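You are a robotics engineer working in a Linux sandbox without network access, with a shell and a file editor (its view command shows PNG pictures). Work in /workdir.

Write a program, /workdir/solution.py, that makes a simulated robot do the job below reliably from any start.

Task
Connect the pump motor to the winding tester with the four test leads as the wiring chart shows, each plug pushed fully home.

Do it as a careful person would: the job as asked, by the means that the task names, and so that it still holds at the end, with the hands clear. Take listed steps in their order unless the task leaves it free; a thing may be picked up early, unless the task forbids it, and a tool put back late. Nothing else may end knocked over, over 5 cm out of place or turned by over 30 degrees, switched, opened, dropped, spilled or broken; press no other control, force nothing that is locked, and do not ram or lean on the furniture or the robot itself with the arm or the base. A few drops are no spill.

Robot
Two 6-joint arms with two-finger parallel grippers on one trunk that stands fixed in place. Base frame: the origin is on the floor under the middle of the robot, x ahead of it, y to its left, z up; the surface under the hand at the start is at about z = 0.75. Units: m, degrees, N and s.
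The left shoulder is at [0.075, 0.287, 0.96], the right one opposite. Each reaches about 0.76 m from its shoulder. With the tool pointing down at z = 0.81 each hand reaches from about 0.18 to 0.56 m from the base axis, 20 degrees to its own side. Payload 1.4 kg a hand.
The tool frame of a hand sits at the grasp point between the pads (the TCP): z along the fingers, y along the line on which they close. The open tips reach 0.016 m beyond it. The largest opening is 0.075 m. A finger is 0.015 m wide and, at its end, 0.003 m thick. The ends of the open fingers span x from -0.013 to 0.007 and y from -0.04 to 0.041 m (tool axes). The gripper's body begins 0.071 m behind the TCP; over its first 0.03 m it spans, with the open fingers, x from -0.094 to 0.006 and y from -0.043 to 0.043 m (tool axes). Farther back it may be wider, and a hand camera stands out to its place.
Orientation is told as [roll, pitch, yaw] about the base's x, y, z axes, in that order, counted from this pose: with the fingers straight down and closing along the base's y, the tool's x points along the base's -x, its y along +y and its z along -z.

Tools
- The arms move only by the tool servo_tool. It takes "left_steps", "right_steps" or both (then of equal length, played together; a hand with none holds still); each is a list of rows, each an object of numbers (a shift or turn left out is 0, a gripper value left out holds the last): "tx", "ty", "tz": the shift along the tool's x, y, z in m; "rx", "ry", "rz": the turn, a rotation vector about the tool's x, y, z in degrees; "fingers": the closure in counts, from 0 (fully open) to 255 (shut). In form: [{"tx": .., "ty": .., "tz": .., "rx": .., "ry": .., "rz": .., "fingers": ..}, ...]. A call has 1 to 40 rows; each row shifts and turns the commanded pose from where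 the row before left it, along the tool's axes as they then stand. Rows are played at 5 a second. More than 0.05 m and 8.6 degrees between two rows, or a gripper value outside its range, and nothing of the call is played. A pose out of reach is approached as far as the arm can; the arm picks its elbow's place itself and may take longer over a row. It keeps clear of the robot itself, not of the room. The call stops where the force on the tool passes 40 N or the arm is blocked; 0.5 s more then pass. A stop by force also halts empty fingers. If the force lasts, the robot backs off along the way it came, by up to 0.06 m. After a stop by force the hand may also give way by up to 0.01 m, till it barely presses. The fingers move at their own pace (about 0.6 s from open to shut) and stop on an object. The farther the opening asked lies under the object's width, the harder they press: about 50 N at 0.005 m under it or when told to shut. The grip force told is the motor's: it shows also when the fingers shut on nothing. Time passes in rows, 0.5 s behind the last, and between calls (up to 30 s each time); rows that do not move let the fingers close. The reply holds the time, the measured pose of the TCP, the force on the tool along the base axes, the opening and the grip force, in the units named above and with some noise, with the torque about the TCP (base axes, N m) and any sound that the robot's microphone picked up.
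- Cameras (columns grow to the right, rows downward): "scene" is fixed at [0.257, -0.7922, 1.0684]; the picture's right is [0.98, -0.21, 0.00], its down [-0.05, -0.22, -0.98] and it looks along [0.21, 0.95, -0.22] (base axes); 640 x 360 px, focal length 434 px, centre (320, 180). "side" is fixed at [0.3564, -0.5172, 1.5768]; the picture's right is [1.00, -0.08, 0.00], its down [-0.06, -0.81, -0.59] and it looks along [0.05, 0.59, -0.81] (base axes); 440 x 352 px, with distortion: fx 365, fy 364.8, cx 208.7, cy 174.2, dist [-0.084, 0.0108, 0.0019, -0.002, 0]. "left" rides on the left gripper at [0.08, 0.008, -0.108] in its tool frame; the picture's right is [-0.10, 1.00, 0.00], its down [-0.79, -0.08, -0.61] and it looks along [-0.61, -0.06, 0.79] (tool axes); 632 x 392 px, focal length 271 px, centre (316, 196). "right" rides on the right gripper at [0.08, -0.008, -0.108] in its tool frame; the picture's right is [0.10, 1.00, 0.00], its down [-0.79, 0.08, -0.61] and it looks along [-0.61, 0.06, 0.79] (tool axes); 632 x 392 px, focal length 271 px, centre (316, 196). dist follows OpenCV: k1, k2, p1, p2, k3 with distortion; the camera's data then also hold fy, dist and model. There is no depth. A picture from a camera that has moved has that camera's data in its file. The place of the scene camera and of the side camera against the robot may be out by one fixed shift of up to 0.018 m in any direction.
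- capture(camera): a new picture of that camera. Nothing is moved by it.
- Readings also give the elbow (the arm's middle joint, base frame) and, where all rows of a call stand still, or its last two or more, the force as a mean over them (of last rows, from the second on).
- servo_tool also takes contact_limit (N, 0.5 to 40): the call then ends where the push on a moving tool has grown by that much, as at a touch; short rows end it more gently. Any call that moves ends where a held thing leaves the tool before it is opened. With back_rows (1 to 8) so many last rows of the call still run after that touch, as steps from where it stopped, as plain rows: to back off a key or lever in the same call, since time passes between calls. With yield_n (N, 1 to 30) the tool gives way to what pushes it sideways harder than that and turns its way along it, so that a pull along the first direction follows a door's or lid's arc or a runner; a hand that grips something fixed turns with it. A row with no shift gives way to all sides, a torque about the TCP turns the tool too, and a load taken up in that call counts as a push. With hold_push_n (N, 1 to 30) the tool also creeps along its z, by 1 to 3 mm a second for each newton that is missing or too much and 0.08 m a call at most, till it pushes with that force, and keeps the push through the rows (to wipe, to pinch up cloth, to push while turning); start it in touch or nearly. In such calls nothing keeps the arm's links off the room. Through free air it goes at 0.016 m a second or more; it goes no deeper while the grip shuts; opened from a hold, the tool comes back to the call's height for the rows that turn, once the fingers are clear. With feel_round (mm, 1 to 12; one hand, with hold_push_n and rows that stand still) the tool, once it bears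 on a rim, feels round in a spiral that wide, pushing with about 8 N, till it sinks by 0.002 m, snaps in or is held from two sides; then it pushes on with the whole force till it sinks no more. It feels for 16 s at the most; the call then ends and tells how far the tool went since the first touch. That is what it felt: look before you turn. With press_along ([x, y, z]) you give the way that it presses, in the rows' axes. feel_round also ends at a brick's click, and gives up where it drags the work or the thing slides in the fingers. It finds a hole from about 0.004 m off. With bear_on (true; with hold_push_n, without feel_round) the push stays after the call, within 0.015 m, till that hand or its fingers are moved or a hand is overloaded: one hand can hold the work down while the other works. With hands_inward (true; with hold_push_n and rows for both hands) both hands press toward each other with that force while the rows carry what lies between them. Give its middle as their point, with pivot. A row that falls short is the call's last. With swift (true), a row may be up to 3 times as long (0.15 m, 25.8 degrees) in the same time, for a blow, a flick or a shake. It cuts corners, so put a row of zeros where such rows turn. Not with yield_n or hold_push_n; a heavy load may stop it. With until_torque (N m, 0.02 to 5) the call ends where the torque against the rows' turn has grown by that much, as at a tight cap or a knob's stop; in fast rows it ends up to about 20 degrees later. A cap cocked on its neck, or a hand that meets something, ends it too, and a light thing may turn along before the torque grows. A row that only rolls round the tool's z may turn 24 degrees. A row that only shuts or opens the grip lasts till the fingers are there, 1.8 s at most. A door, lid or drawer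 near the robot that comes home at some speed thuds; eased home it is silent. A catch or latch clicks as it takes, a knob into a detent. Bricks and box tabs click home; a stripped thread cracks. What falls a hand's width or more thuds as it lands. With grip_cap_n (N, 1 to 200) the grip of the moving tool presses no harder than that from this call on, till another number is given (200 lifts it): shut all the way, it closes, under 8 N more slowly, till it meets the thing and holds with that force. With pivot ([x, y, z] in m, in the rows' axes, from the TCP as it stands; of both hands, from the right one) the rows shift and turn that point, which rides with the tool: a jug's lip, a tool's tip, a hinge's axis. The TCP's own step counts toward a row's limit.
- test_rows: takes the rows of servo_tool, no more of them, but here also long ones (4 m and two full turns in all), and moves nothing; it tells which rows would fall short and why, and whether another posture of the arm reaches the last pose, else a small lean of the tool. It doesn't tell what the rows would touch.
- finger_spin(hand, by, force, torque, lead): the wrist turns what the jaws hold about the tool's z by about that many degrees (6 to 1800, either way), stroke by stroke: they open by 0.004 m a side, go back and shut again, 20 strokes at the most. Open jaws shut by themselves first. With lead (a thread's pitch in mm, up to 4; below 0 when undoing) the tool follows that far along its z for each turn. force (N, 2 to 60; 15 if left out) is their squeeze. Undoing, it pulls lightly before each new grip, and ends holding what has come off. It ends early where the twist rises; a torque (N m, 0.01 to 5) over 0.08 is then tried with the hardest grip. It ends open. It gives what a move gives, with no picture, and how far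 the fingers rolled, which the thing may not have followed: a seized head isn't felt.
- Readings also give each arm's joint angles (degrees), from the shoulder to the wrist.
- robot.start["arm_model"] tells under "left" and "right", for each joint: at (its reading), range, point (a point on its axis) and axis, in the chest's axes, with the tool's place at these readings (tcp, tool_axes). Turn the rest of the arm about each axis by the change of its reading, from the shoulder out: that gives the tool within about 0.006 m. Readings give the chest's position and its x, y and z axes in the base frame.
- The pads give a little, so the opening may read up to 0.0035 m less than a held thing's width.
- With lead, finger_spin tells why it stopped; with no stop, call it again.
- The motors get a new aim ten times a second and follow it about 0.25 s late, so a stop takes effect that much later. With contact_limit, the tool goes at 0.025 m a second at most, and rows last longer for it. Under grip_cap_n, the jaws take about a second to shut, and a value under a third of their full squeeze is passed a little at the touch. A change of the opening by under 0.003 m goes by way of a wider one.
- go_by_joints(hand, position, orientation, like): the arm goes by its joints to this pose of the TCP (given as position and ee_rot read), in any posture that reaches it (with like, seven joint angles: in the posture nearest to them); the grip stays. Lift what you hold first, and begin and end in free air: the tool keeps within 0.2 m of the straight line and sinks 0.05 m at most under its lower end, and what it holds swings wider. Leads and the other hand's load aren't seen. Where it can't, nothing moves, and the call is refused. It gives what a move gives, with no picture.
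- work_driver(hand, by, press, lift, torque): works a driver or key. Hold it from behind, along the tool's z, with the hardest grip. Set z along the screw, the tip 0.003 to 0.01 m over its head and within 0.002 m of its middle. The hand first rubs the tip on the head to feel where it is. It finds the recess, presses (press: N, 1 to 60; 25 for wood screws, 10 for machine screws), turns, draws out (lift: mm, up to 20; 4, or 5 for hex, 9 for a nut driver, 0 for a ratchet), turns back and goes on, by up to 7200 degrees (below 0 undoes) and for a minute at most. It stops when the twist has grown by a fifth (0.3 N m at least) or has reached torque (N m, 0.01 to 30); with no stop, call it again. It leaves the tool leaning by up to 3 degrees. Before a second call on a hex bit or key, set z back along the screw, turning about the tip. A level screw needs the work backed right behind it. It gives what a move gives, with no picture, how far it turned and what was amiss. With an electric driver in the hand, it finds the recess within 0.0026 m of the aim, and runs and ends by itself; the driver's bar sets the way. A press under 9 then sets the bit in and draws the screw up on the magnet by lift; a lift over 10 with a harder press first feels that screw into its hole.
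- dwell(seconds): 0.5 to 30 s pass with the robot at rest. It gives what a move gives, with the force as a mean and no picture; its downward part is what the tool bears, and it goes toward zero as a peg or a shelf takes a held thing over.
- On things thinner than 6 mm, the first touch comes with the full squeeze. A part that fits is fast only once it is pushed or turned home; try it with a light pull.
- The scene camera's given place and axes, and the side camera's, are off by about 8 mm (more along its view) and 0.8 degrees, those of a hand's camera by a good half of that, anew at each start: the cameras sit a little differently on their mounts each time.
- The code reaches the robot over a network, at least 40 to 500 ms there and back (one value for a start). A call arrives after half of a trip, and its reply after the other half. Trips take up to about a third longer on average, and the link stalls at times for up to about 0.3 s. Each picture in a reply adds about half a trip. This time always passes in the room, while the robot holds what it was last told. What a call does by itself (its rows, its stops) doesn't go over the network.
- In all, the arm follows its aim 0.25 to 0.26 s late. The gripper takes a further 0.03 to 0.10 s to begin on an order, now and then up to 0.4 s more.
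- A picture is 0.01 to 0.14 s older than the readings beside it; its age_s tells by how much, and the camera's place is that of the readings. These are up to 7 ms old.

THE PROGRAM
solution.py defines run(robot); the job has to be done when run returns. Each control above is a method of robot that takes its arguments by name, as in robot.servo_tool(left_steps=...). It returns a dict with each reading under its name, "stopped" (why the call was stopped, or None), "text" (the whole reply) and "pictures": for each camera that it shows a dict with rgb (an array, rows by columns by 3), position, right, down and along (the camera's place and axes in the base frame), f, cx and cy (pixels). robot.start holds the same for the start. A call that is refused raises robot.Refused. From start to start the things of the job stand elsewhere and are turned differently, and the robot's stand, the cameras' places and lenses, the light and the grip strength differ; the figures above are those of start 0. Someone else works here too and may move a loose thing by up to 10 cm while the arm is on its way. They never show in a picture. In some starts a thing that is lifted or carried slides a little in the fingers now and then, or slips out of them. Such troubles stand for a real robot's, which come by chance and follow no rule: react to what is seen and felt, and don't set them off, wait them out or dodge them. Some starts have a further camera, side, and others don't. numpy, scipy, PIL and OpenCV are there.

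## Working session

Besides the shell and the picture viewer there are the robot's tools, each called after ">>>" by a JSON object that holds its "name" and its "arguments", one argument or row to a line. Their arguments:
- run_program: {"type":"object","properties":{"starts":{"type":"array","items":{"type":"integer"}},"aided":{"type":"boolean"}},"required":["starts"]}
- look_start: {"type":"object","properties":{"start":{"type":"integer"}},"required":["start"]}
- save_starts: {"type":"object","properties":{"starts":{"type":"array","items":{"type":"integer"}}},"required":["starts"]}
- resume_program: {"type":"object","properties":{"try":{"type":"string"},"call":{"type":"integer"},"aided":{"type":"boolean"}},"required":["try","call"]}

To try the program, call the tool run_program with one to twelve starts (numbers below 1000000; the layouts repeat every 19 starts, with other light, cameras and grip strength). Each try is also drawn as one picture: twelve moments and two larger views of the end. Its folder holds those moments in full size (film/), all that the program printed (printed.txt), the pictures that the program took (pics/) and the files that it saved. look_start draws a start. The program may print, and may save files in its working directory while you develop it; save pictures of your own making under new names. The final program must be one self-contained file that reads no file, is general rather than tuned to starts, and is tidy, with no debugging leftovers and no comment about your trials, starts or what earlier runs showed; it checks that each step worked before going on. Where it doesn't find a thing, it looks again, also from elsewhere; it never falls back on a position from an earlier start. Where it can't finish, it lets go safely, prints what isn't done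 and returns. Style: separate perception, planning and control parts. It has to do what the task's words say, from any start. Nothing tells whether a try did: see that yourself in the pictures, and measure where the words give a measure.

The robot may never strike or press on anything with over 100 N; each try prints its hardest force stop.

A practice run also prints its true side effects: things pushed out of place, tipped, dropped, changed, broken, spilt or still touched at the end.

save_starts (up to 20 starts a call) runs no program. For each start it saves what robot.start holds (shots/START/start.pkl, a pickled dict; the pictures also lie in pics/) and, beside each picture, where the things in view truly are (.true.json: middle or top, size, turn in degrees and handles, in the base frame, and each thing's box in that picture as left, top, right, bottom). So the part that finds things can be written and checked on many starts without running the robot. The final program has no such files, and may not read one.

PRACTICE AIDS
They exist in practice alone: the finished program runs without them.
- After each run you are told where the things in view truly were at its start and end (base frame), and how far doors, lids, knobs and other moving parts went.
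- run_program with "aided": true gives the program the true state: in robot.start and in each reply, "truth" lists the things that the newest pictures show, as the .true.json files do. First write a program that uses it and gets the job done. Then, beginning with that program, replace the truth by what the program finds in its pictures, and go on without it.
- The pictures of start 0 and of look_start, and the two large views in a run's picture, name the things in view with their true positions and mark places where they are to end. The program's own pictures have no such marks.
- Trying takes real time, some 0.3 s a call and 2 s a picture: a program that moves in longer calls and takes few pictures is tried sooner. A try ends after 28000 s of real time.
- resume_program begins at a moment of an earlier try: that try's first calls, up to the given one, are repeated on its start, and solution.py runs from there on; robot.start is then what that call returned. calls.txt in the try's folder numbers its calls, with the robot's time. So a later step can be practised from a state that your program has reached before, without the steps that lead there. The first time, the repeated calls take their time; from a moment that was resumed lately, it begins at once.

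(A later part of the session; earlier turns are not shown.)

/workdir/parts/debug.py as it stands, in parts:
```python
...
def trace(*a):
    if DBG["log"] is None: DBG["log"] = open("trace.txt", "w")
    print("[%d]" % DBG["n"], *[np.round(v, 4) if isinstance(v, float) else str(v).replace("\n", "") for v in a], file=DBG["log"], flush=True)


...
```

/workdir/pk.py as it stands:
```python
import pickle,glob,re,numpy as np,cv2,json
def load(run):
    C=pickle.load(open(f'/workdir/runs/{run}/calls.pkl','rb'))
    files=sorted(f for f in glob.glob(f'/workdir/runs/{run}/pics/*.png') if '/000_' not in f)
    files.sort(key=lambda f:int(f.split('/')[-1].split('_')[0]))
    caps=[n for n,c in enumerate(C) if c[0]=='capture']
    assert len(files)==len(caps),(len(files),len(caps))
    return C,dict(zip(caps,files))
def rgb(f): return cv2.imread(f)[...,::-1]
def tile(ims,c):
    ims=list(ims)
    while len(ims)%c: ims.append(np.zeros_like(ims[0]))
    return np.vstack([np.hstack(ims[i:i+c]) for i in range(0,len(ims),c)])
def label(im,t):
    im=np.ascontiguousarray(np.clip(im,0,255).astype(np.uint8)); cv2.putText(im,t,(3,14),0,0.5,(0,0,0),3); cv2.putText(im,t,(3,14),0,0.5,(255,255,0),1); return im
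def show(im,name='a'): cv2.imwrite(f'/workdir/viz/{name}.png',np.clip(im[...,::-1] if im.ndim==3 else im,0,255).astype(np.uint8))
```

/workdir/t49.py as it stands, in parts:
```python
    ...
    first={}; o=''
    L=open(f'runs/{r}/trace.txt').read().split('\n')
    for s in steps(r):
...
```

View /workdir/runs/013_start119/film.png

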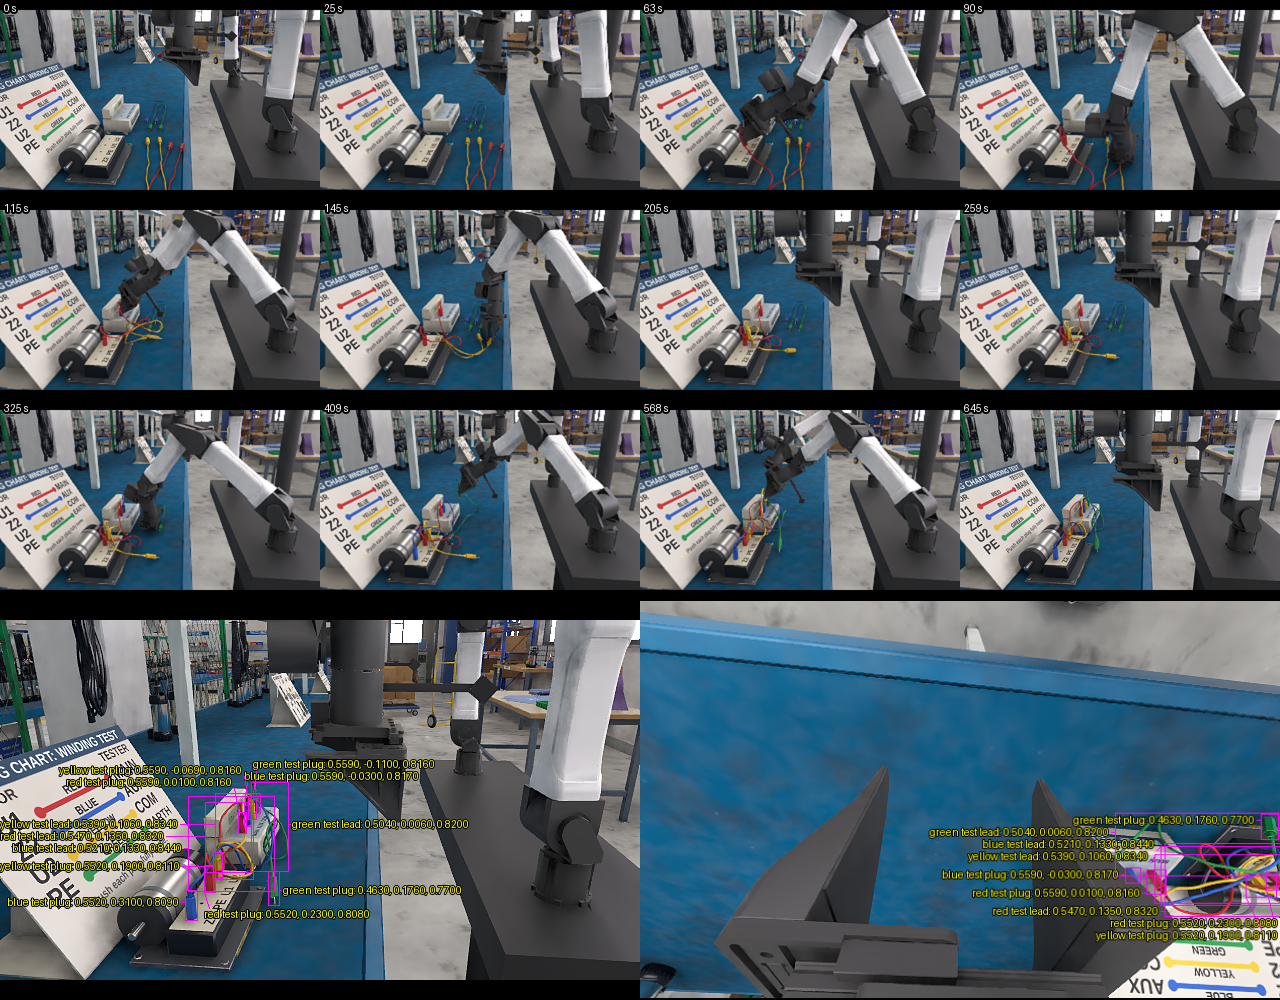

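```bash
cd /workdir && cat > t50.py <<'EOF'
import pk,glob,sys,cv2,numpy as np,re
ims=[]
for r in sorted(glob.glob(f'runs/{sys.argv[1]}*')):
    run=r.split('/')[1]; C,F=pk.load(run)
    L=open(r+'/trace.txt').read().split('\n'); seats=[int(l[1:l.index(']')]) for l in L if ' seat ' in l and 'motor' in l]
    n=seats[-1]; ims.append(pk.label(pk.rgb(F[n])[:330,60:560],f'{run[-3:]} {n}'))
pk.show(pk.tile(ims,4))
EOF
python3 t50.py 013
```

```text
(no output)
```

View /workdir/viz/a.png

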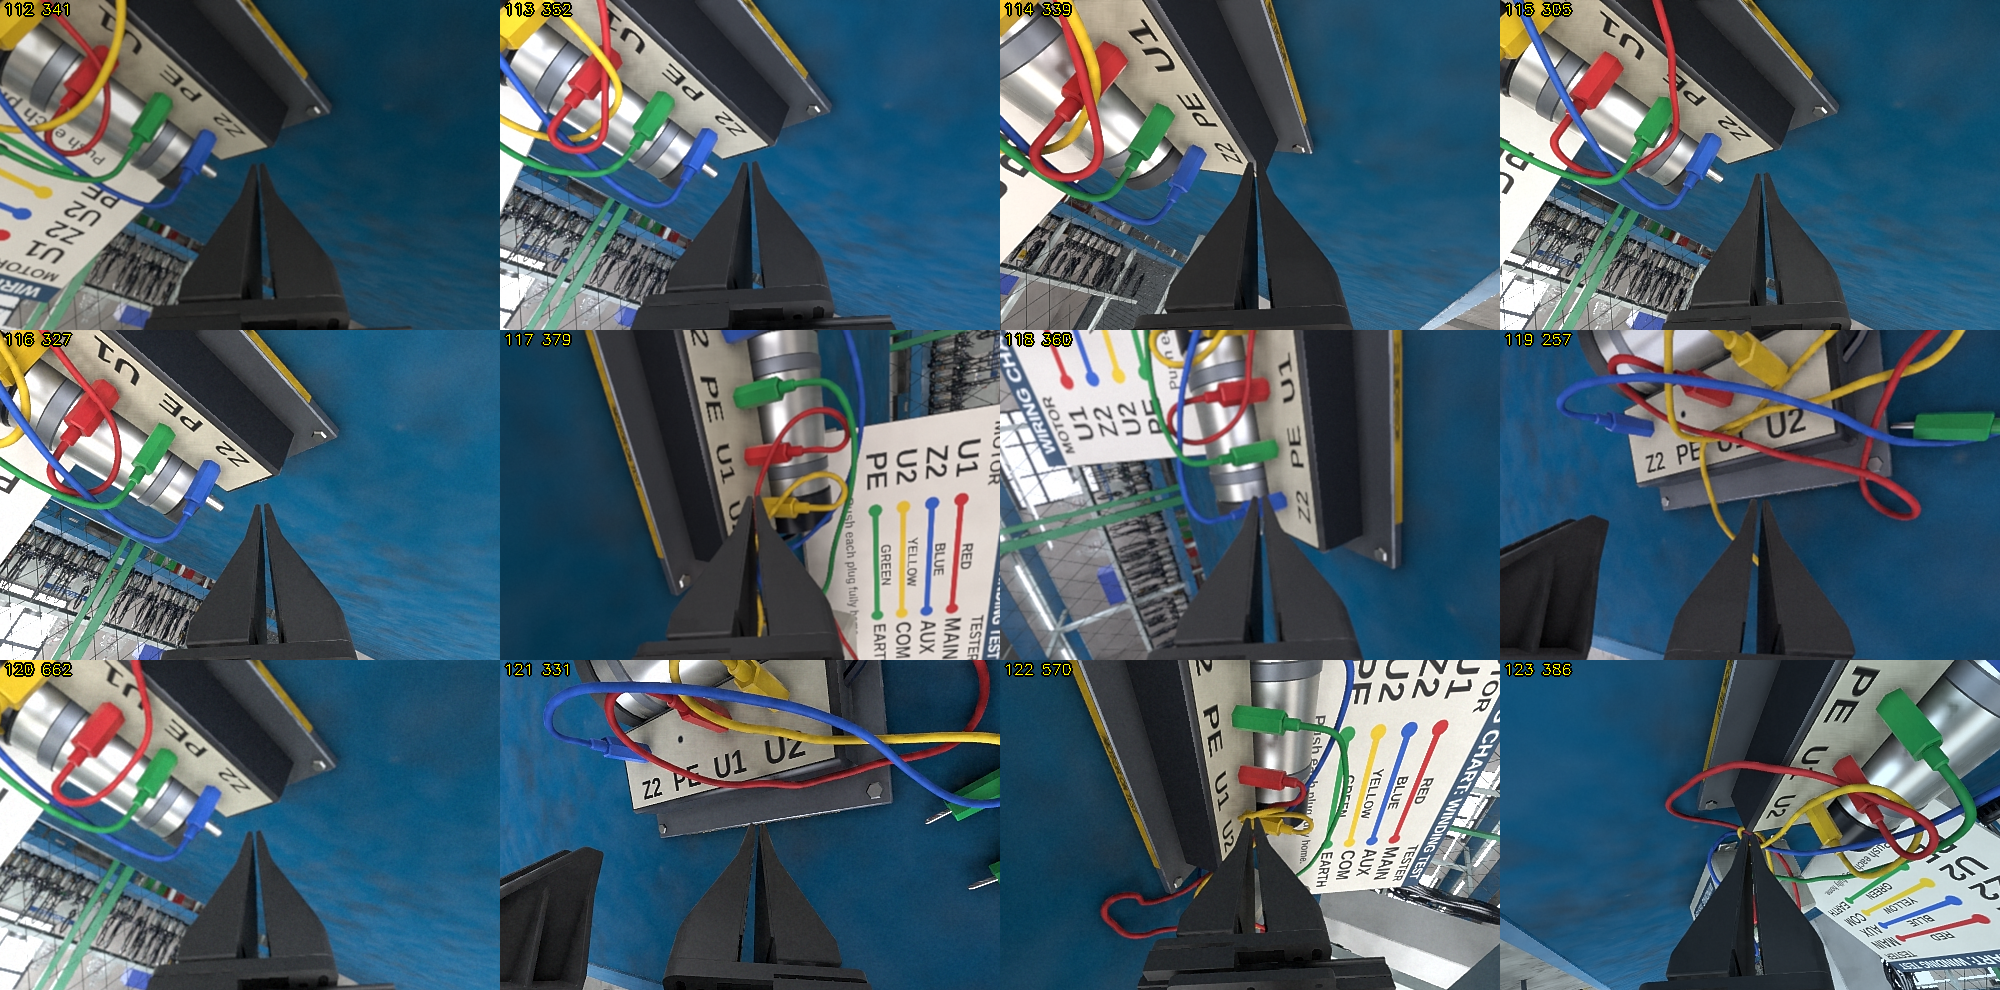

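```bash
cd /workdir && cat > tr.sh <<'EOF'
#!/bin/sh
# trace excerpt: tr.sh RUN FROM TO [colour letter]
awk -F'[][]' -v a=$2 -v b=$3 '$2>=a && $2<=b' runs/$1/trace.txt | grep -vE "anchor|loose [^${4:-a-z}]" | python3 -c "
import sys,re
c='$4'
for l in sys.stdin:
    if 'capture' in l:
        t=[x for x in re.findall(r\"\('(\w)', \(([^)]*)\), ([-\d.]+), (\d+)\)\",l) if not c or x[0]==c]
        if t: print(l.split(']')[0]+'] truth',*['%s(%s) tilt %s'%(x[0],x[1],x[3]) for x in t])
    else: print(re.sub(r'(\.\d{3})\d+',r'\1',re.sub(r' +',' ',l.rstrip()))[:230])
"
EOF
chmod +x tr.sh; ./tr.sh 013_start119 294 322 g; ./tr.sh 013_start119 386 415 g | cut -c1-170
```

```text
[294] servo ['left'] 19 t 437.2 [([0.277, 0.338, 0.999], [2.9, 0.5, 0.5], 0.024)]
[295] servo ['left', 'right'] 7 t 439.2 [([0.313, 0.136, 0.968], [2.2, 0.9, 0.1], 0.074), ([0.314, -0.121, 0.966], [-1.6, -0.5, -1.1], 0.074)]
[297] loose green [0.518 0.115 0.756] 74.755 1.120
[297] STEP 5.254 ('green', 'motor') left [0.518 0.115 0.756] 74.755 [ 30. -10. -8.] False
[298] servo ['right'] 7 t 442.8 [([0.291, -0.333, 0.996], [1.0, 0.4, 0.1], 0.074)]
[299] servo ['left'] 15 t 446.4 [([0.509, 0.108, 0.804], [-2.5, 2.4, 1.1], 0.029)]
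[300] hover [-2.389 0.21 0.726] 3.055
[301] servo ['left'] 1 t 447.4 [([0.505, 0.106, 0.783], [1.2, -1.0, -1.3], 0.029)]
[302] servo ['left'] 5 {'contact_limit': 14} t 449.1 [([0.507, 0.106, 0.765], [0.7, -1.0, 3.5], 0.029)]
[302] touch [ 1.614 0.352 -1.831]
[303] servo ['left'] 1 t 450.0 [([0.509, 0.106, 0.768], [-0.5, -1.2, 3.7], 0.013)]
[304] servo ['left'] 4 t 451.4 [([0.512, 0.105, 0.815], [1.1, -0.8, -1.5], 0.013)]
[305] servo ['left'] 23 t 457.5 [([0.486, 0.264, 0.853], [0.9, -1.9, 0.3], 0.011)]
[306] servo ['right'] 16 t 462.0 [([0.497, 0.150, 0.929], [-4.6, -3.2, 0.3], 0.002)]
[307] servo ['left'] 3 t 463.4 [([0.540, 0.275, 0.850], [-0.5, -2.4, 0.9], 0.011)]
[308] truth g(0.569, 0.272, 0.844) tilt 45
[309] locate 0.011 tip [-2.688 0.666 23.968] dir [-0.003 -0.005 -1. ] seen [ 0.588 0.807 0.119 -0.278] moved [ -1.190 0.387 -1.577 1.431 -1.577 524.411]
[309] hold [-1.190 0.387 -1.577 ] -0.278
[310] servo ['left'] 2 t 465.4 [([0.539, 0.274, 0.868], [-0.7, -2.6, -2.6], 0.011)]
[311] servo ['left'] 4 t 466.8 [([0.491, 0.272, 0.877], [1.8, -2.0, -0.6], 0.011)]
[311] SETBACK the plug has slid in the fingers
[312] servo ['right'] 16 t 470.7 [([0.290, -0.331, 0.993], [-1.8, 0.2, -1.0], 0.002)]
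[313] servo ['left'] 24 t 477.3 [([0.381, 0.170, 0.804], [4.5, 4.7, 1.8], 0.011)]
[313] SETBACK the hand fell short
[314] servo ['left'] 1 t 478.4 [([0.371, 0.165, 0.805], [12.1, 3.3, 2.7], 0.011)]
[315] servo ['left'] 8 {'contact_limit': 14} t 480.3 [([0.380, 0.168, 0.801], [3.6, 1.2, 1.5], 0.011)] stopped in row 6 (left hand): the force on the tool changed by as much as was asked; the commanded p
[316] servo ['left'] 8 {'contact_limit': 14} t 482.1 [([0.383, 0.171, 0.8], [2.0, 1.5, 2.4], 0.011)] stopped in row 6 (left hand): the force on the tool changed by as much as was asked; the commanded p
[317] servo ['left'] 9 {'contact_limit': 14} t 484.0 [([0.387, 0.171, 0.798], [0.7, 0.4, 0.8], 0.011)] stopped in row 7 (left hand): the force on the tool changed by as much as was asked; the commanded p
[317] laid 0.027
[318] servo ['left'] 1 t 485.0 [([0.384, 0.171, 0.796], [1.2, -0.2, -0.1], 0.029)]
[319] servo ['left'] 4 t 486.4 [([0.383, 0.171, 0.845], [2.2, -1.3, -0.8], 0.029)]
[320] servo ['left'] 12 t 489.5 [([0.28, 0.339, 0.995], [1.2, 0.6, 0.6], 0.029)]
[321] servo ['left', 'right'] 7 t 491.7 [([0.312, 0.136, 0.969], [-1.2, 0.6, 0.3], 0.074), ([0.315, -0.121, 0.967], [2.4, 0.4, 1.4], 0.074)]
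[322] truth g(0.432, 0.18, 0.764) tilt 57 g(0.559, -0.11, 0.816) tilt 0
[386] servo ['right'] 9 t 588.4 [([0.290, -0.333, 0.993], [1.6, 0.3, 0.9], 0.002)]
[387] servo ['left'] 15 t 592.0 [([0.279, 0.341, 0.999], [2.0, 0.2, 0.5], 0.023)]
[388] servo ['left', 'right'] 7 t 594.2 [([0.311, 0.136, 0.969], [-0.5, 0.5, 0.1], 0.074), ([0.316, -0.123, 0.966], [-2.2, -1.1, -0.7], 0.074)]
[390] loose green [0.465 0.186 0.756] -149.490 1.219
[390] loose green [0.462 0.180 0.756] 151.787 1.037
[390] STEP 9.360 ('green', 'motor') left [0.462 0.180 0.756] 151.787 [-30. 0. 15.] (array([0.387, 0.216, 0.756]), np.float64(100.0))
[391] servo ['right'] 7 t 597.7 [([0.288, -0.332, 0.994], [-0.3, 0.2, -0.4], 0.074)]
[392] servo ['left'] 8 t 599.9 [([0.470, 0.183, 0.795], [1.1, 0.3, 1.6], 0.029)]
[393] truth g(0.465, 0.181, 0.769) tilt 40
[393] hover [10.573 -4.286 1.173] 5.109
[394] servo ['left'] 2 t 601.1 [([0.479, 0.180, 0.777], [-0.6, 0.8, 1.0], 0.029)]
[395] servo ['left'] 5 {'contact_limit': 14} t 602.6 [([0.481, 0.180, 0.769], [0.1, -0.7, 1.5], 0.029)] stopped in row 4 (left hand): the force on the tool changed by as 
[396] servo ['left'] 4 {'contact_limit': 14} t 603.8 [([0.481, 0.181, 0.769], [-1.3, 0.0, 2.0], 0.029)] stopped in row 3 (left hand): the force on the tool changed by as 
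[396] touch [1.094 1.299 9.298]
[396] SETBACK a finger came down on something
[397] servo ['left'] 4 t 605.2 [([0.480, 0.181, 0.816], [0.6, 0.3, -1.3], 0.029)]
[398] servo ['left'] 9 t 607.7 [([0.279, 0.339, 0.998], [0.9, -0.1, -0.1], 0.029)]
[399] servo ['left', 'right'] 7 t 609.7 [([0.312, 0.137, 0.967], [-1.3, 0.1, -0.9], 0.074), ([0.316, -0.123, 0.967], [-1.9, -1.2, -0.9], 0.074)]
[400] truth g(0.463, 0.176, 0.77) tilt 33
[402] servo ['left', 'right'] 6 t 612.5 [([0.321, 0.321, 0.967], [0.8, -0.6, 0.1], 0.074), ([0.329, -0.311, 0.964], [1.1, -0.2, 0.2], 0.074)]
[404] loose green [0.471 0.171 0.756] 127.352 1.485
[405] servo ['left', 'right'] 7 t 616.5 [([0.414, 0.168, 0.958], [-2.8, 0.6, -1.2], 0.074), ([0.417, -0.151, 0.96], [-3.3, -1.1, -0.8], 0.074)]
[407] loose green [0.471 0.171 0.756] 127.352 1.485
[407] loose green [ 0.593 -0.179 0.756] 119.441 1.429
[407] loose green [ 0.624 -0.232 0.757 ] -61.293 1.163
[408] servo ['left', 'right'] 16 t 625.0 [([0.413, 0.206, 0.979], [2.5, -0.1, 0.2], 0.074), ([0.419, -0.191, 0.977], [3.1, 1.0, 1.1], 0.074)]
[410] loose green [0.471 0.171 0.756] 127.352 1.485
[410] loose green [ 0.593 -0.179 0.756] 119.441 1.429
[410] loose green [ 0.624 -0.232 0.757 ] -61.293 1.163
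[411] servo ['left', 'right'] 10 t 633.1 [([0.403, 0.149, 0.997], [-1.3, 0.4, -0.8], 0.074), ([0.407, -0.131, 0.998], [2.4, 0.7, 2.0], 0.074)]
[413] loose green [0.471 0.171 0.756] 127.352 1.485
[413] loose green [ 0.593 -0.179 0.756] 119.441 1.429
[413] loose green [ 0.624 -0.232 0.757 ] -61.293 1.163
[414] servo ['left'] 7 t 642.5 [([0.281, 0.340, 0.997], [2.6, 0.2, 1.5], 0.074)]
[415] servo ['right'] 7 t 644.5 [([0.291, -0.334, 0.996], [1.7, -0.3, 1.1], 0.074)]
[415] END 1549.432 93.458
```

```bash
cd /workdir && cat > t51.py <<'EOF'
import pk,glob,sys,cv2,numpy as np
ims=[]
for a in sys.argv[2:]:
    r,n=a.split(':'); run=glob.glob(f'runs/{sys.argv[1]}_start{r}')[0].split('/')[1]; C,F=pk.load(run)
    n=min(k for k in F if k>=int(n)); ims.append(pk.label(pk.rgb(F[n]),f'{r}:{n} {C[n][1]["camera"]}'))
pk.show(pk.tile(ims,3))
EOF
python3 t51.py 013 119:296 119:300 119:308 119:309 119:322 119:393 119:400 119:406 121:372
```

```text
(no output)
```

View /workdir/viz/a.png

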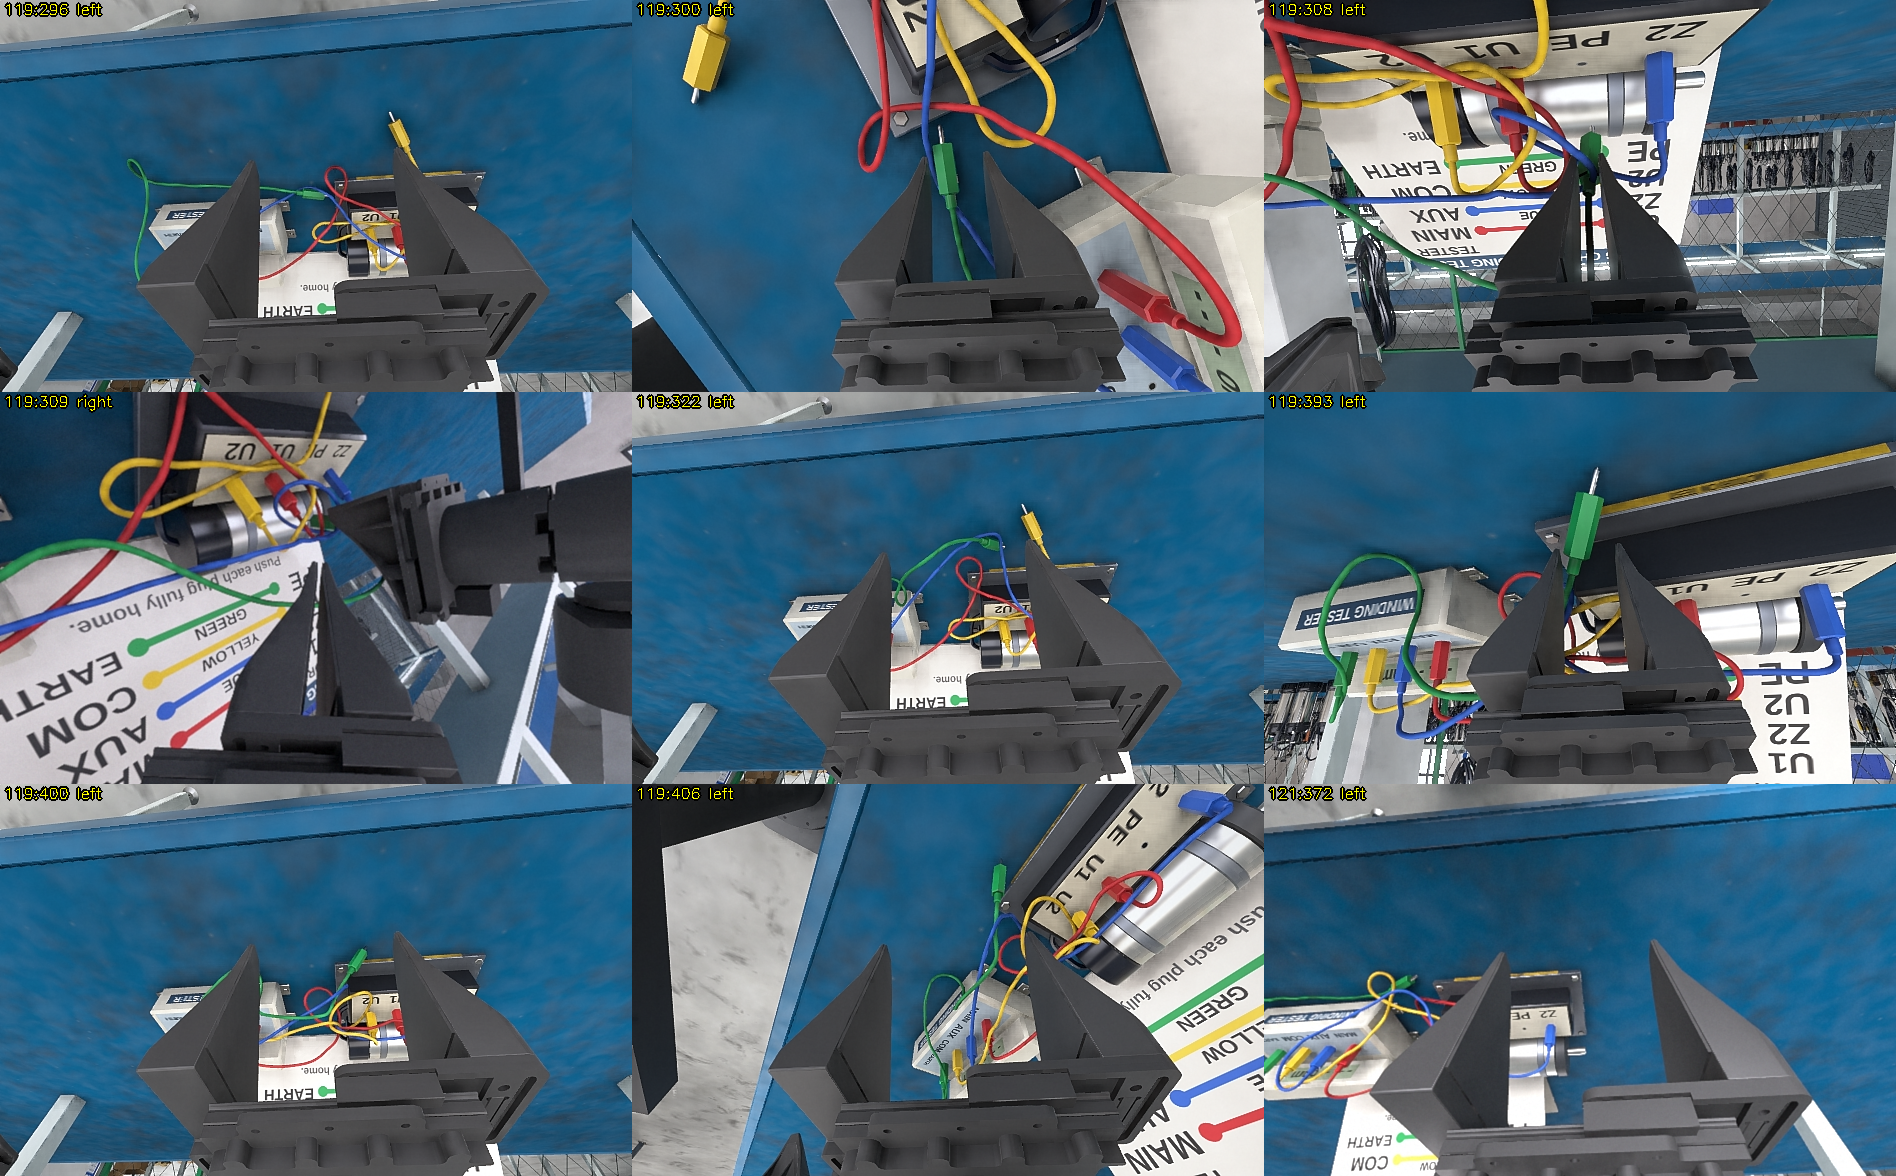

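```bash
cd /workdir && for r in 122 120 119; do echo == $r; ./tr.sh 013_start$r 0 700 y | grep -E "STEP.*yellow|SETBACK|hover|laid|touch|truth y\(0.[234]" | awk '/STEP/{p=1} /truth/{last=$0; next} {if ($0 ~ /STEP|hover/ && last!="") {print "     " last; last=""} print}' | awk '/STEP/{y=1} y' | cut -c1-190 | sed -n '1,200p' | grep -A5 "STEP" | grep -vE "^--" | head -${N:-48}; done | cut -c1-170 | grep -vE "touch" | head -130
```

```text
== 122
[131] STEP 4.783 ('yellow', 'motor') left [0.433 0.096 0.756] 77.976 [ 30. -10. 0.] False
[134] SETBACK the plug is not where it was
     [134] truth y(0.384, -0.009, 0.757) tilt 90 y(0.418, 0.002, 0.756) tilt 90
[138] STEP 6.783 ('yellow', 'motor') left [0.430 0.097 0.756] 84.322 [ 30. -10. 0.] False
[141] SETBACK the plug is not where it was
     [141] truth y(0.383, -0.009, 0.757) tilt 90
[145] STEP 7.309 ('yellow', 'motor') left [ 0.382 -0.007 0.756] -122.848 [-15. 0. 180.] (array([ 0.362, -0.136, 0.756]), np.float64(-80.000))
     [148] truth y(0.385, -0.01, 0.757) tilt 90
[148] hover [-4.019 -7.127 -0.468] 1.836
[156] laid 0.005
     [161] truth y(0.36, -0.128, 0.761) tilt 98 y(0.414, -0.005, 0.756) tilt 90
[162] STEP 3.0 ('yellow', 'tester') right [ 0.426 -0.001 0.756] -20.254 [33. 0. 0.] False
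     [165] truth y(0.355, -0.125, 0.762) tilt 97 y(0.414, -0.007, 0.757) tilt 90
[165] hover [-1.764 -0.971 0.312] 14.290
     [221] truth y(0.37, -0.127, 0.756) tilt 90 y(0.509, -0.22, 0.816) tilt 1
[229] hover [0.230 1.005 0.465] 0.243
[378] STEP 5.177 ('yellow', 'motor') right [ 0.367 -0.128 0.755] -118.061 [27. 10. 8.] False
[381] hover [-1.900 0.177 1.585] 3.433
[418] SETBACK the plug has slid in the fingers
[420] SETBACK the hand fell short
[422] laid 0.008
[428] STEP 8.440 ('yellow', 'motor') right [ 0.372 -0.135 0.756] 132.103 [ 15. 0. 180.] (array([ 0.327, -0.063, 0.756]), np.float64(100.0))
     [431] truth y(0.372, -0.144, 0.76) tilt 72
[431] hover [-5.900 7.944 -1.055] 6.989
[438] laid 0.006
     [443] truth y(0.372, -0.104, 0.76) tilt 67
[450] STEP 10.135 ('yellow', 'motor') left [ 0.368 -0.095 0.757] 163.303 [-15. 0. 0.] (array([0.362, 0.096, 0.756]), np.float64(80.0))
[453] hover [ 50.025 -14.978 0.306] 172.614
[453] SETBACK the plug has been moved
[457] STEP 11.359 ('yellow', 'motor') right [ 0.369 -0.096 0.756] 167.915 [-15. 0. 0.] (array([ 0.327, -0.216, 0.756]), np.float64(-100.0))
[460] hover [ 48.597 -10.784 0.751] 176.915
[460] SETBACK the plug has been moved
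[470] STEP 14.158 ('yellow', 'motor') left [ 0.367 -0.096 0.756] 164.965 [-15. 0. 0.] (array([0.362, 0.096, 0.756]), np.float64(80.0))
[473] hover [ 44.233 -18.693 1.278] 169.302
[473] SETBACK the plug has been moved
[483] STEP 15.392 ('yellow', 'motor') right [ 0.367 -0.095 0.757 ] 163.921 [-15. 0. 0.] (array([ 0.327, -0.216, 0.756]), np.float64(-100.0))
[486] hover [ 52.178 -10.979 1.158] 173.589
[486] SETBACK the plug has been moved
[496] STEP 18.135 ('yellow', 'motor') left [ 0.367 -0.095 0.757] 163.244 [-15. 0. 0.] (array([0.362, 0.096, 0.756]), np.float64(80.0))
[499] SETBACK the plug is not where it was
[503] STEP 19.475 ('yellow', 'motor') right [ 0.369 -0.096 0.756] 167.275 [-15. 0. 0.] (array([ 0.327, -0.216, 0.756]), np.float64(-100.0))
[506] hover [ 47.120 -12.047 1.135] 177.450
[506] SETBACK the plug has been moved
[510] STEP 22.197 ('yellow', 'motor') left [ 0.369 -0.096 0.756] 167.635 [-15. 0. 0.] (array([0.362, 0.096, 0.756]), np.float64(80.0))
== 120
[106] STEP 4.551 ('yellow', 'motor') right [ 0.396 -0.051 0.756] -87.255 [30. 10. 8.] False
[109] hover [-0.872 -3.349 -1.238] 6.618
[122] SETBACK the plug has slid in the fingers
[125] laid 0.003
     [130] truth y(0.461, -0.081, 0.757) tilt 84 y(0.48, -0.03, 0.757) tilt 85
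[131] STEP 1.368 ('yellow', 'motor') right [ 0.455 -0.090 0.756] -65.445 [33. 0. 8.] False
[134] hover [-0.205 0.695 0.586] 3.395
[139] SETBACK the grip is not on the plug
     [143] truth y(0.464, -0.079, 0.757) tilt 85 y(0.48, -0.032, 0.757) tilt 86
[144] STEP 3.412 ('yellow', 'motor') right [ 0.459 -0.090 0.756] -64.647 [33. 0. 8.] False
[147] hover [-0.228 1.782 0.576] 3.601
[151] SETBACK the grip is not on the plug
     [155] truth y(0.473, -0.076, 0.758) tilt 83 y(0.48, -0.036, 0.757) tilt 85
[156] STEP 5.323 ('yellow', 'tester') right [ 0.469 -0.086 0.756 ] -61.797 [30. 10. 16.] False
[159] hover [0.810 2.390 1.197] 4.043
[263] SETBACK the pin does not find its hole
[266] laid 0.002
     [271] truth y(0.369, -0.053, 0.758) tilt 88 y(0.475, -0.045, 0.756) tilt 90
[272] STEP 1.0 ('yellow', 'tester') right [ 0.363 -0.061 0.756] -66.779 [33. 0. 0.] False
[275] hover [-0.182 -1.106 -0.037] 2.550
[315] SETBACK the plug has not snapped home
     [284] truth y(0.475, -0.045, 0.756) tilt 90 y(0.506, -0.218, 0.852) tilt 7
[342] hover [1.372 1.927 0.484] 0.234
[490] STEP 7.204 ('yellow', 'motor') right [ 0.473 -0.053 0.756] -34.868 [30. 0. 0.] False
[493] hover [-0.053 2.685 0.25 ] 0.927
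[558] SETBACK the plug has slid in the fingers
[562] laid 0.003
     [567] truth y(0.336, -0.195, 0.757) tilt 90
[568] STEP 6.761 ('yellow', 'motor') right [ 0.318 -0.191 0.756] 146.753 [ 15. 0. 180.] (array([ 0.327, -0.103, 0.756]), np.float64(100.0))
[571] hover [-0.264 1.738 0.152] 0.584
[578] laid 0.001
     [583] truth y(0.34, -0.116, 0.757) tilt 90
[584] STEP 4.964 ('yellow', 'motor') left [ 0.323 -0.111 0.756] 139.286 [-15. 0. 0.] (array([0.362, 0.096, 0.756]), np.float64(80.0))
     [587] truth y(0.355, -0.122, 0.757) tilt 90
[587] hover [17.697 -3.318 0.249] 41.267
[587] SETBACK the plug has been moved
     [590] truth y(0.405, -0.068, 0.758) tilt 84
[591] STEP 10.285 ('yellow', 'motor') right [ 0.388 -0.065 0.756] 160.228 [ 30. 0. 180.] (array([ 0.327, -0.176, 0.756]), np.float64(-100.0))
     [594] truth y(0.407, -0.067, 0.758) tilt 90
[594] hover [-1.078 0.751 -0.025] 12.039
[594] SETBACK a pose is out of reach
== 119
[93] STEP 6.845 ('yellow', 'motor') left [0.439 0.073 0.756] -141.108 [ 15. 0. 180.] (array([0.357, 0.103, 0.756]), np.float64(-100.0))
[96] hover [-3.218 -2.437 0.186] 1.595
[102] laid 0.000
     [107] truth y(0.354, 0.105, 0.757) tilt 89 y(0.398, 0.082, 0.759) tilt 98
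[108] STEP 2.541 ('yellow', 'motor') left [0.406 0.068 0.756] -68.180 [ 33. 0. -16.] False
[111] hover [-1.663 -1.168 0.43 ] 4.077
     [140] truth y(0.408, 0.185, 0.759) tilt 71 y(0.552, 0.191, 0.811) tilt 2
[145] STEP 3.0 ('yellow', 'tester') left [0.445 0.214 0.756] 45.613 [33. 0. 0.] False
[148] hover [-38.921 -41.339 0.345] 172.791
[148] SETBACK the plug has been moved
[152] STEP 6.817 ('yellow', 'tester') left [0.412 0.178 0.756] -134.336 [ 15. 0. 180.] (array([0.351, 0.185, 0.756]), np.float64(-120.000))
[155] hover [-6.860 -5.048 -0.722] 7.002
[162] laid 0.030
     [167] truth y(0.402, 0.223, 0.76) tilt 69 y(0.552, 0.191, 0.811) tilt 2
[168] STEP 4.326 ('yellow', 'tester') left [0.444 0.252 0.756] 40.679 [33. 0. 8.] False
[171] hover [-43.433 -36.633 0.260] 164.940
[171] SETBACK the plug has been moved
[178] hover [ 1.697 -0.220 0.344] 1.534
[214] hover [-2.858 -3.260 0.517] 0.179
[323] STEP 6.326 ('yellow', 'tester') left [0.441 0.251 0.756] 40.987 [33. 0. 8.] False
[326] hover [-41.123 -36.517 0.170] 163.669
[326] SETBACK the plug has been moved
[330] STEP 8.326 ('yellow', 'tester') left [0.445 0.251 0.756] 41.391 [33. 0. 8.] False
[333] hover [-44.624 -36.121 0.281] 164.350
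[333] SETBACK the plug has been moved
[337] STEP 9.138 ('yellow', 'tester') left [0.404 0.215 0.756] -153.815 [0. 0. 0.] (array([0.357, 0.143, 0.756]), np.float64(-100.0))
     [340] truth y(0.403, 0.223, 0.76) tilt 70
[340] hover [-2.446 -1.441 0.704] 1.488
[349] laid 0.004
     [354] truth y(0.352, 0.168, 0.756) tilt 90 y(0.552, 0.191, 0.811) tilt 1
[355] STEP 4.582 ('yellow', 'tester') left [0.350 0.158 0.756] -144.752 [30. 0. 8.] False
[358] hover [-2.326 -0.526 0.202 ] 0.683
[393] hover [10.573 -4.286 1.173] 5.109
[396] SETBACK a finger came down on something
```

```bash
cd /workdir && python3 t51.py 013 122:130 122:134 122:148 122:449 122:453 122:499 120:105 120:135 120:618
```

```text
(no output)
```

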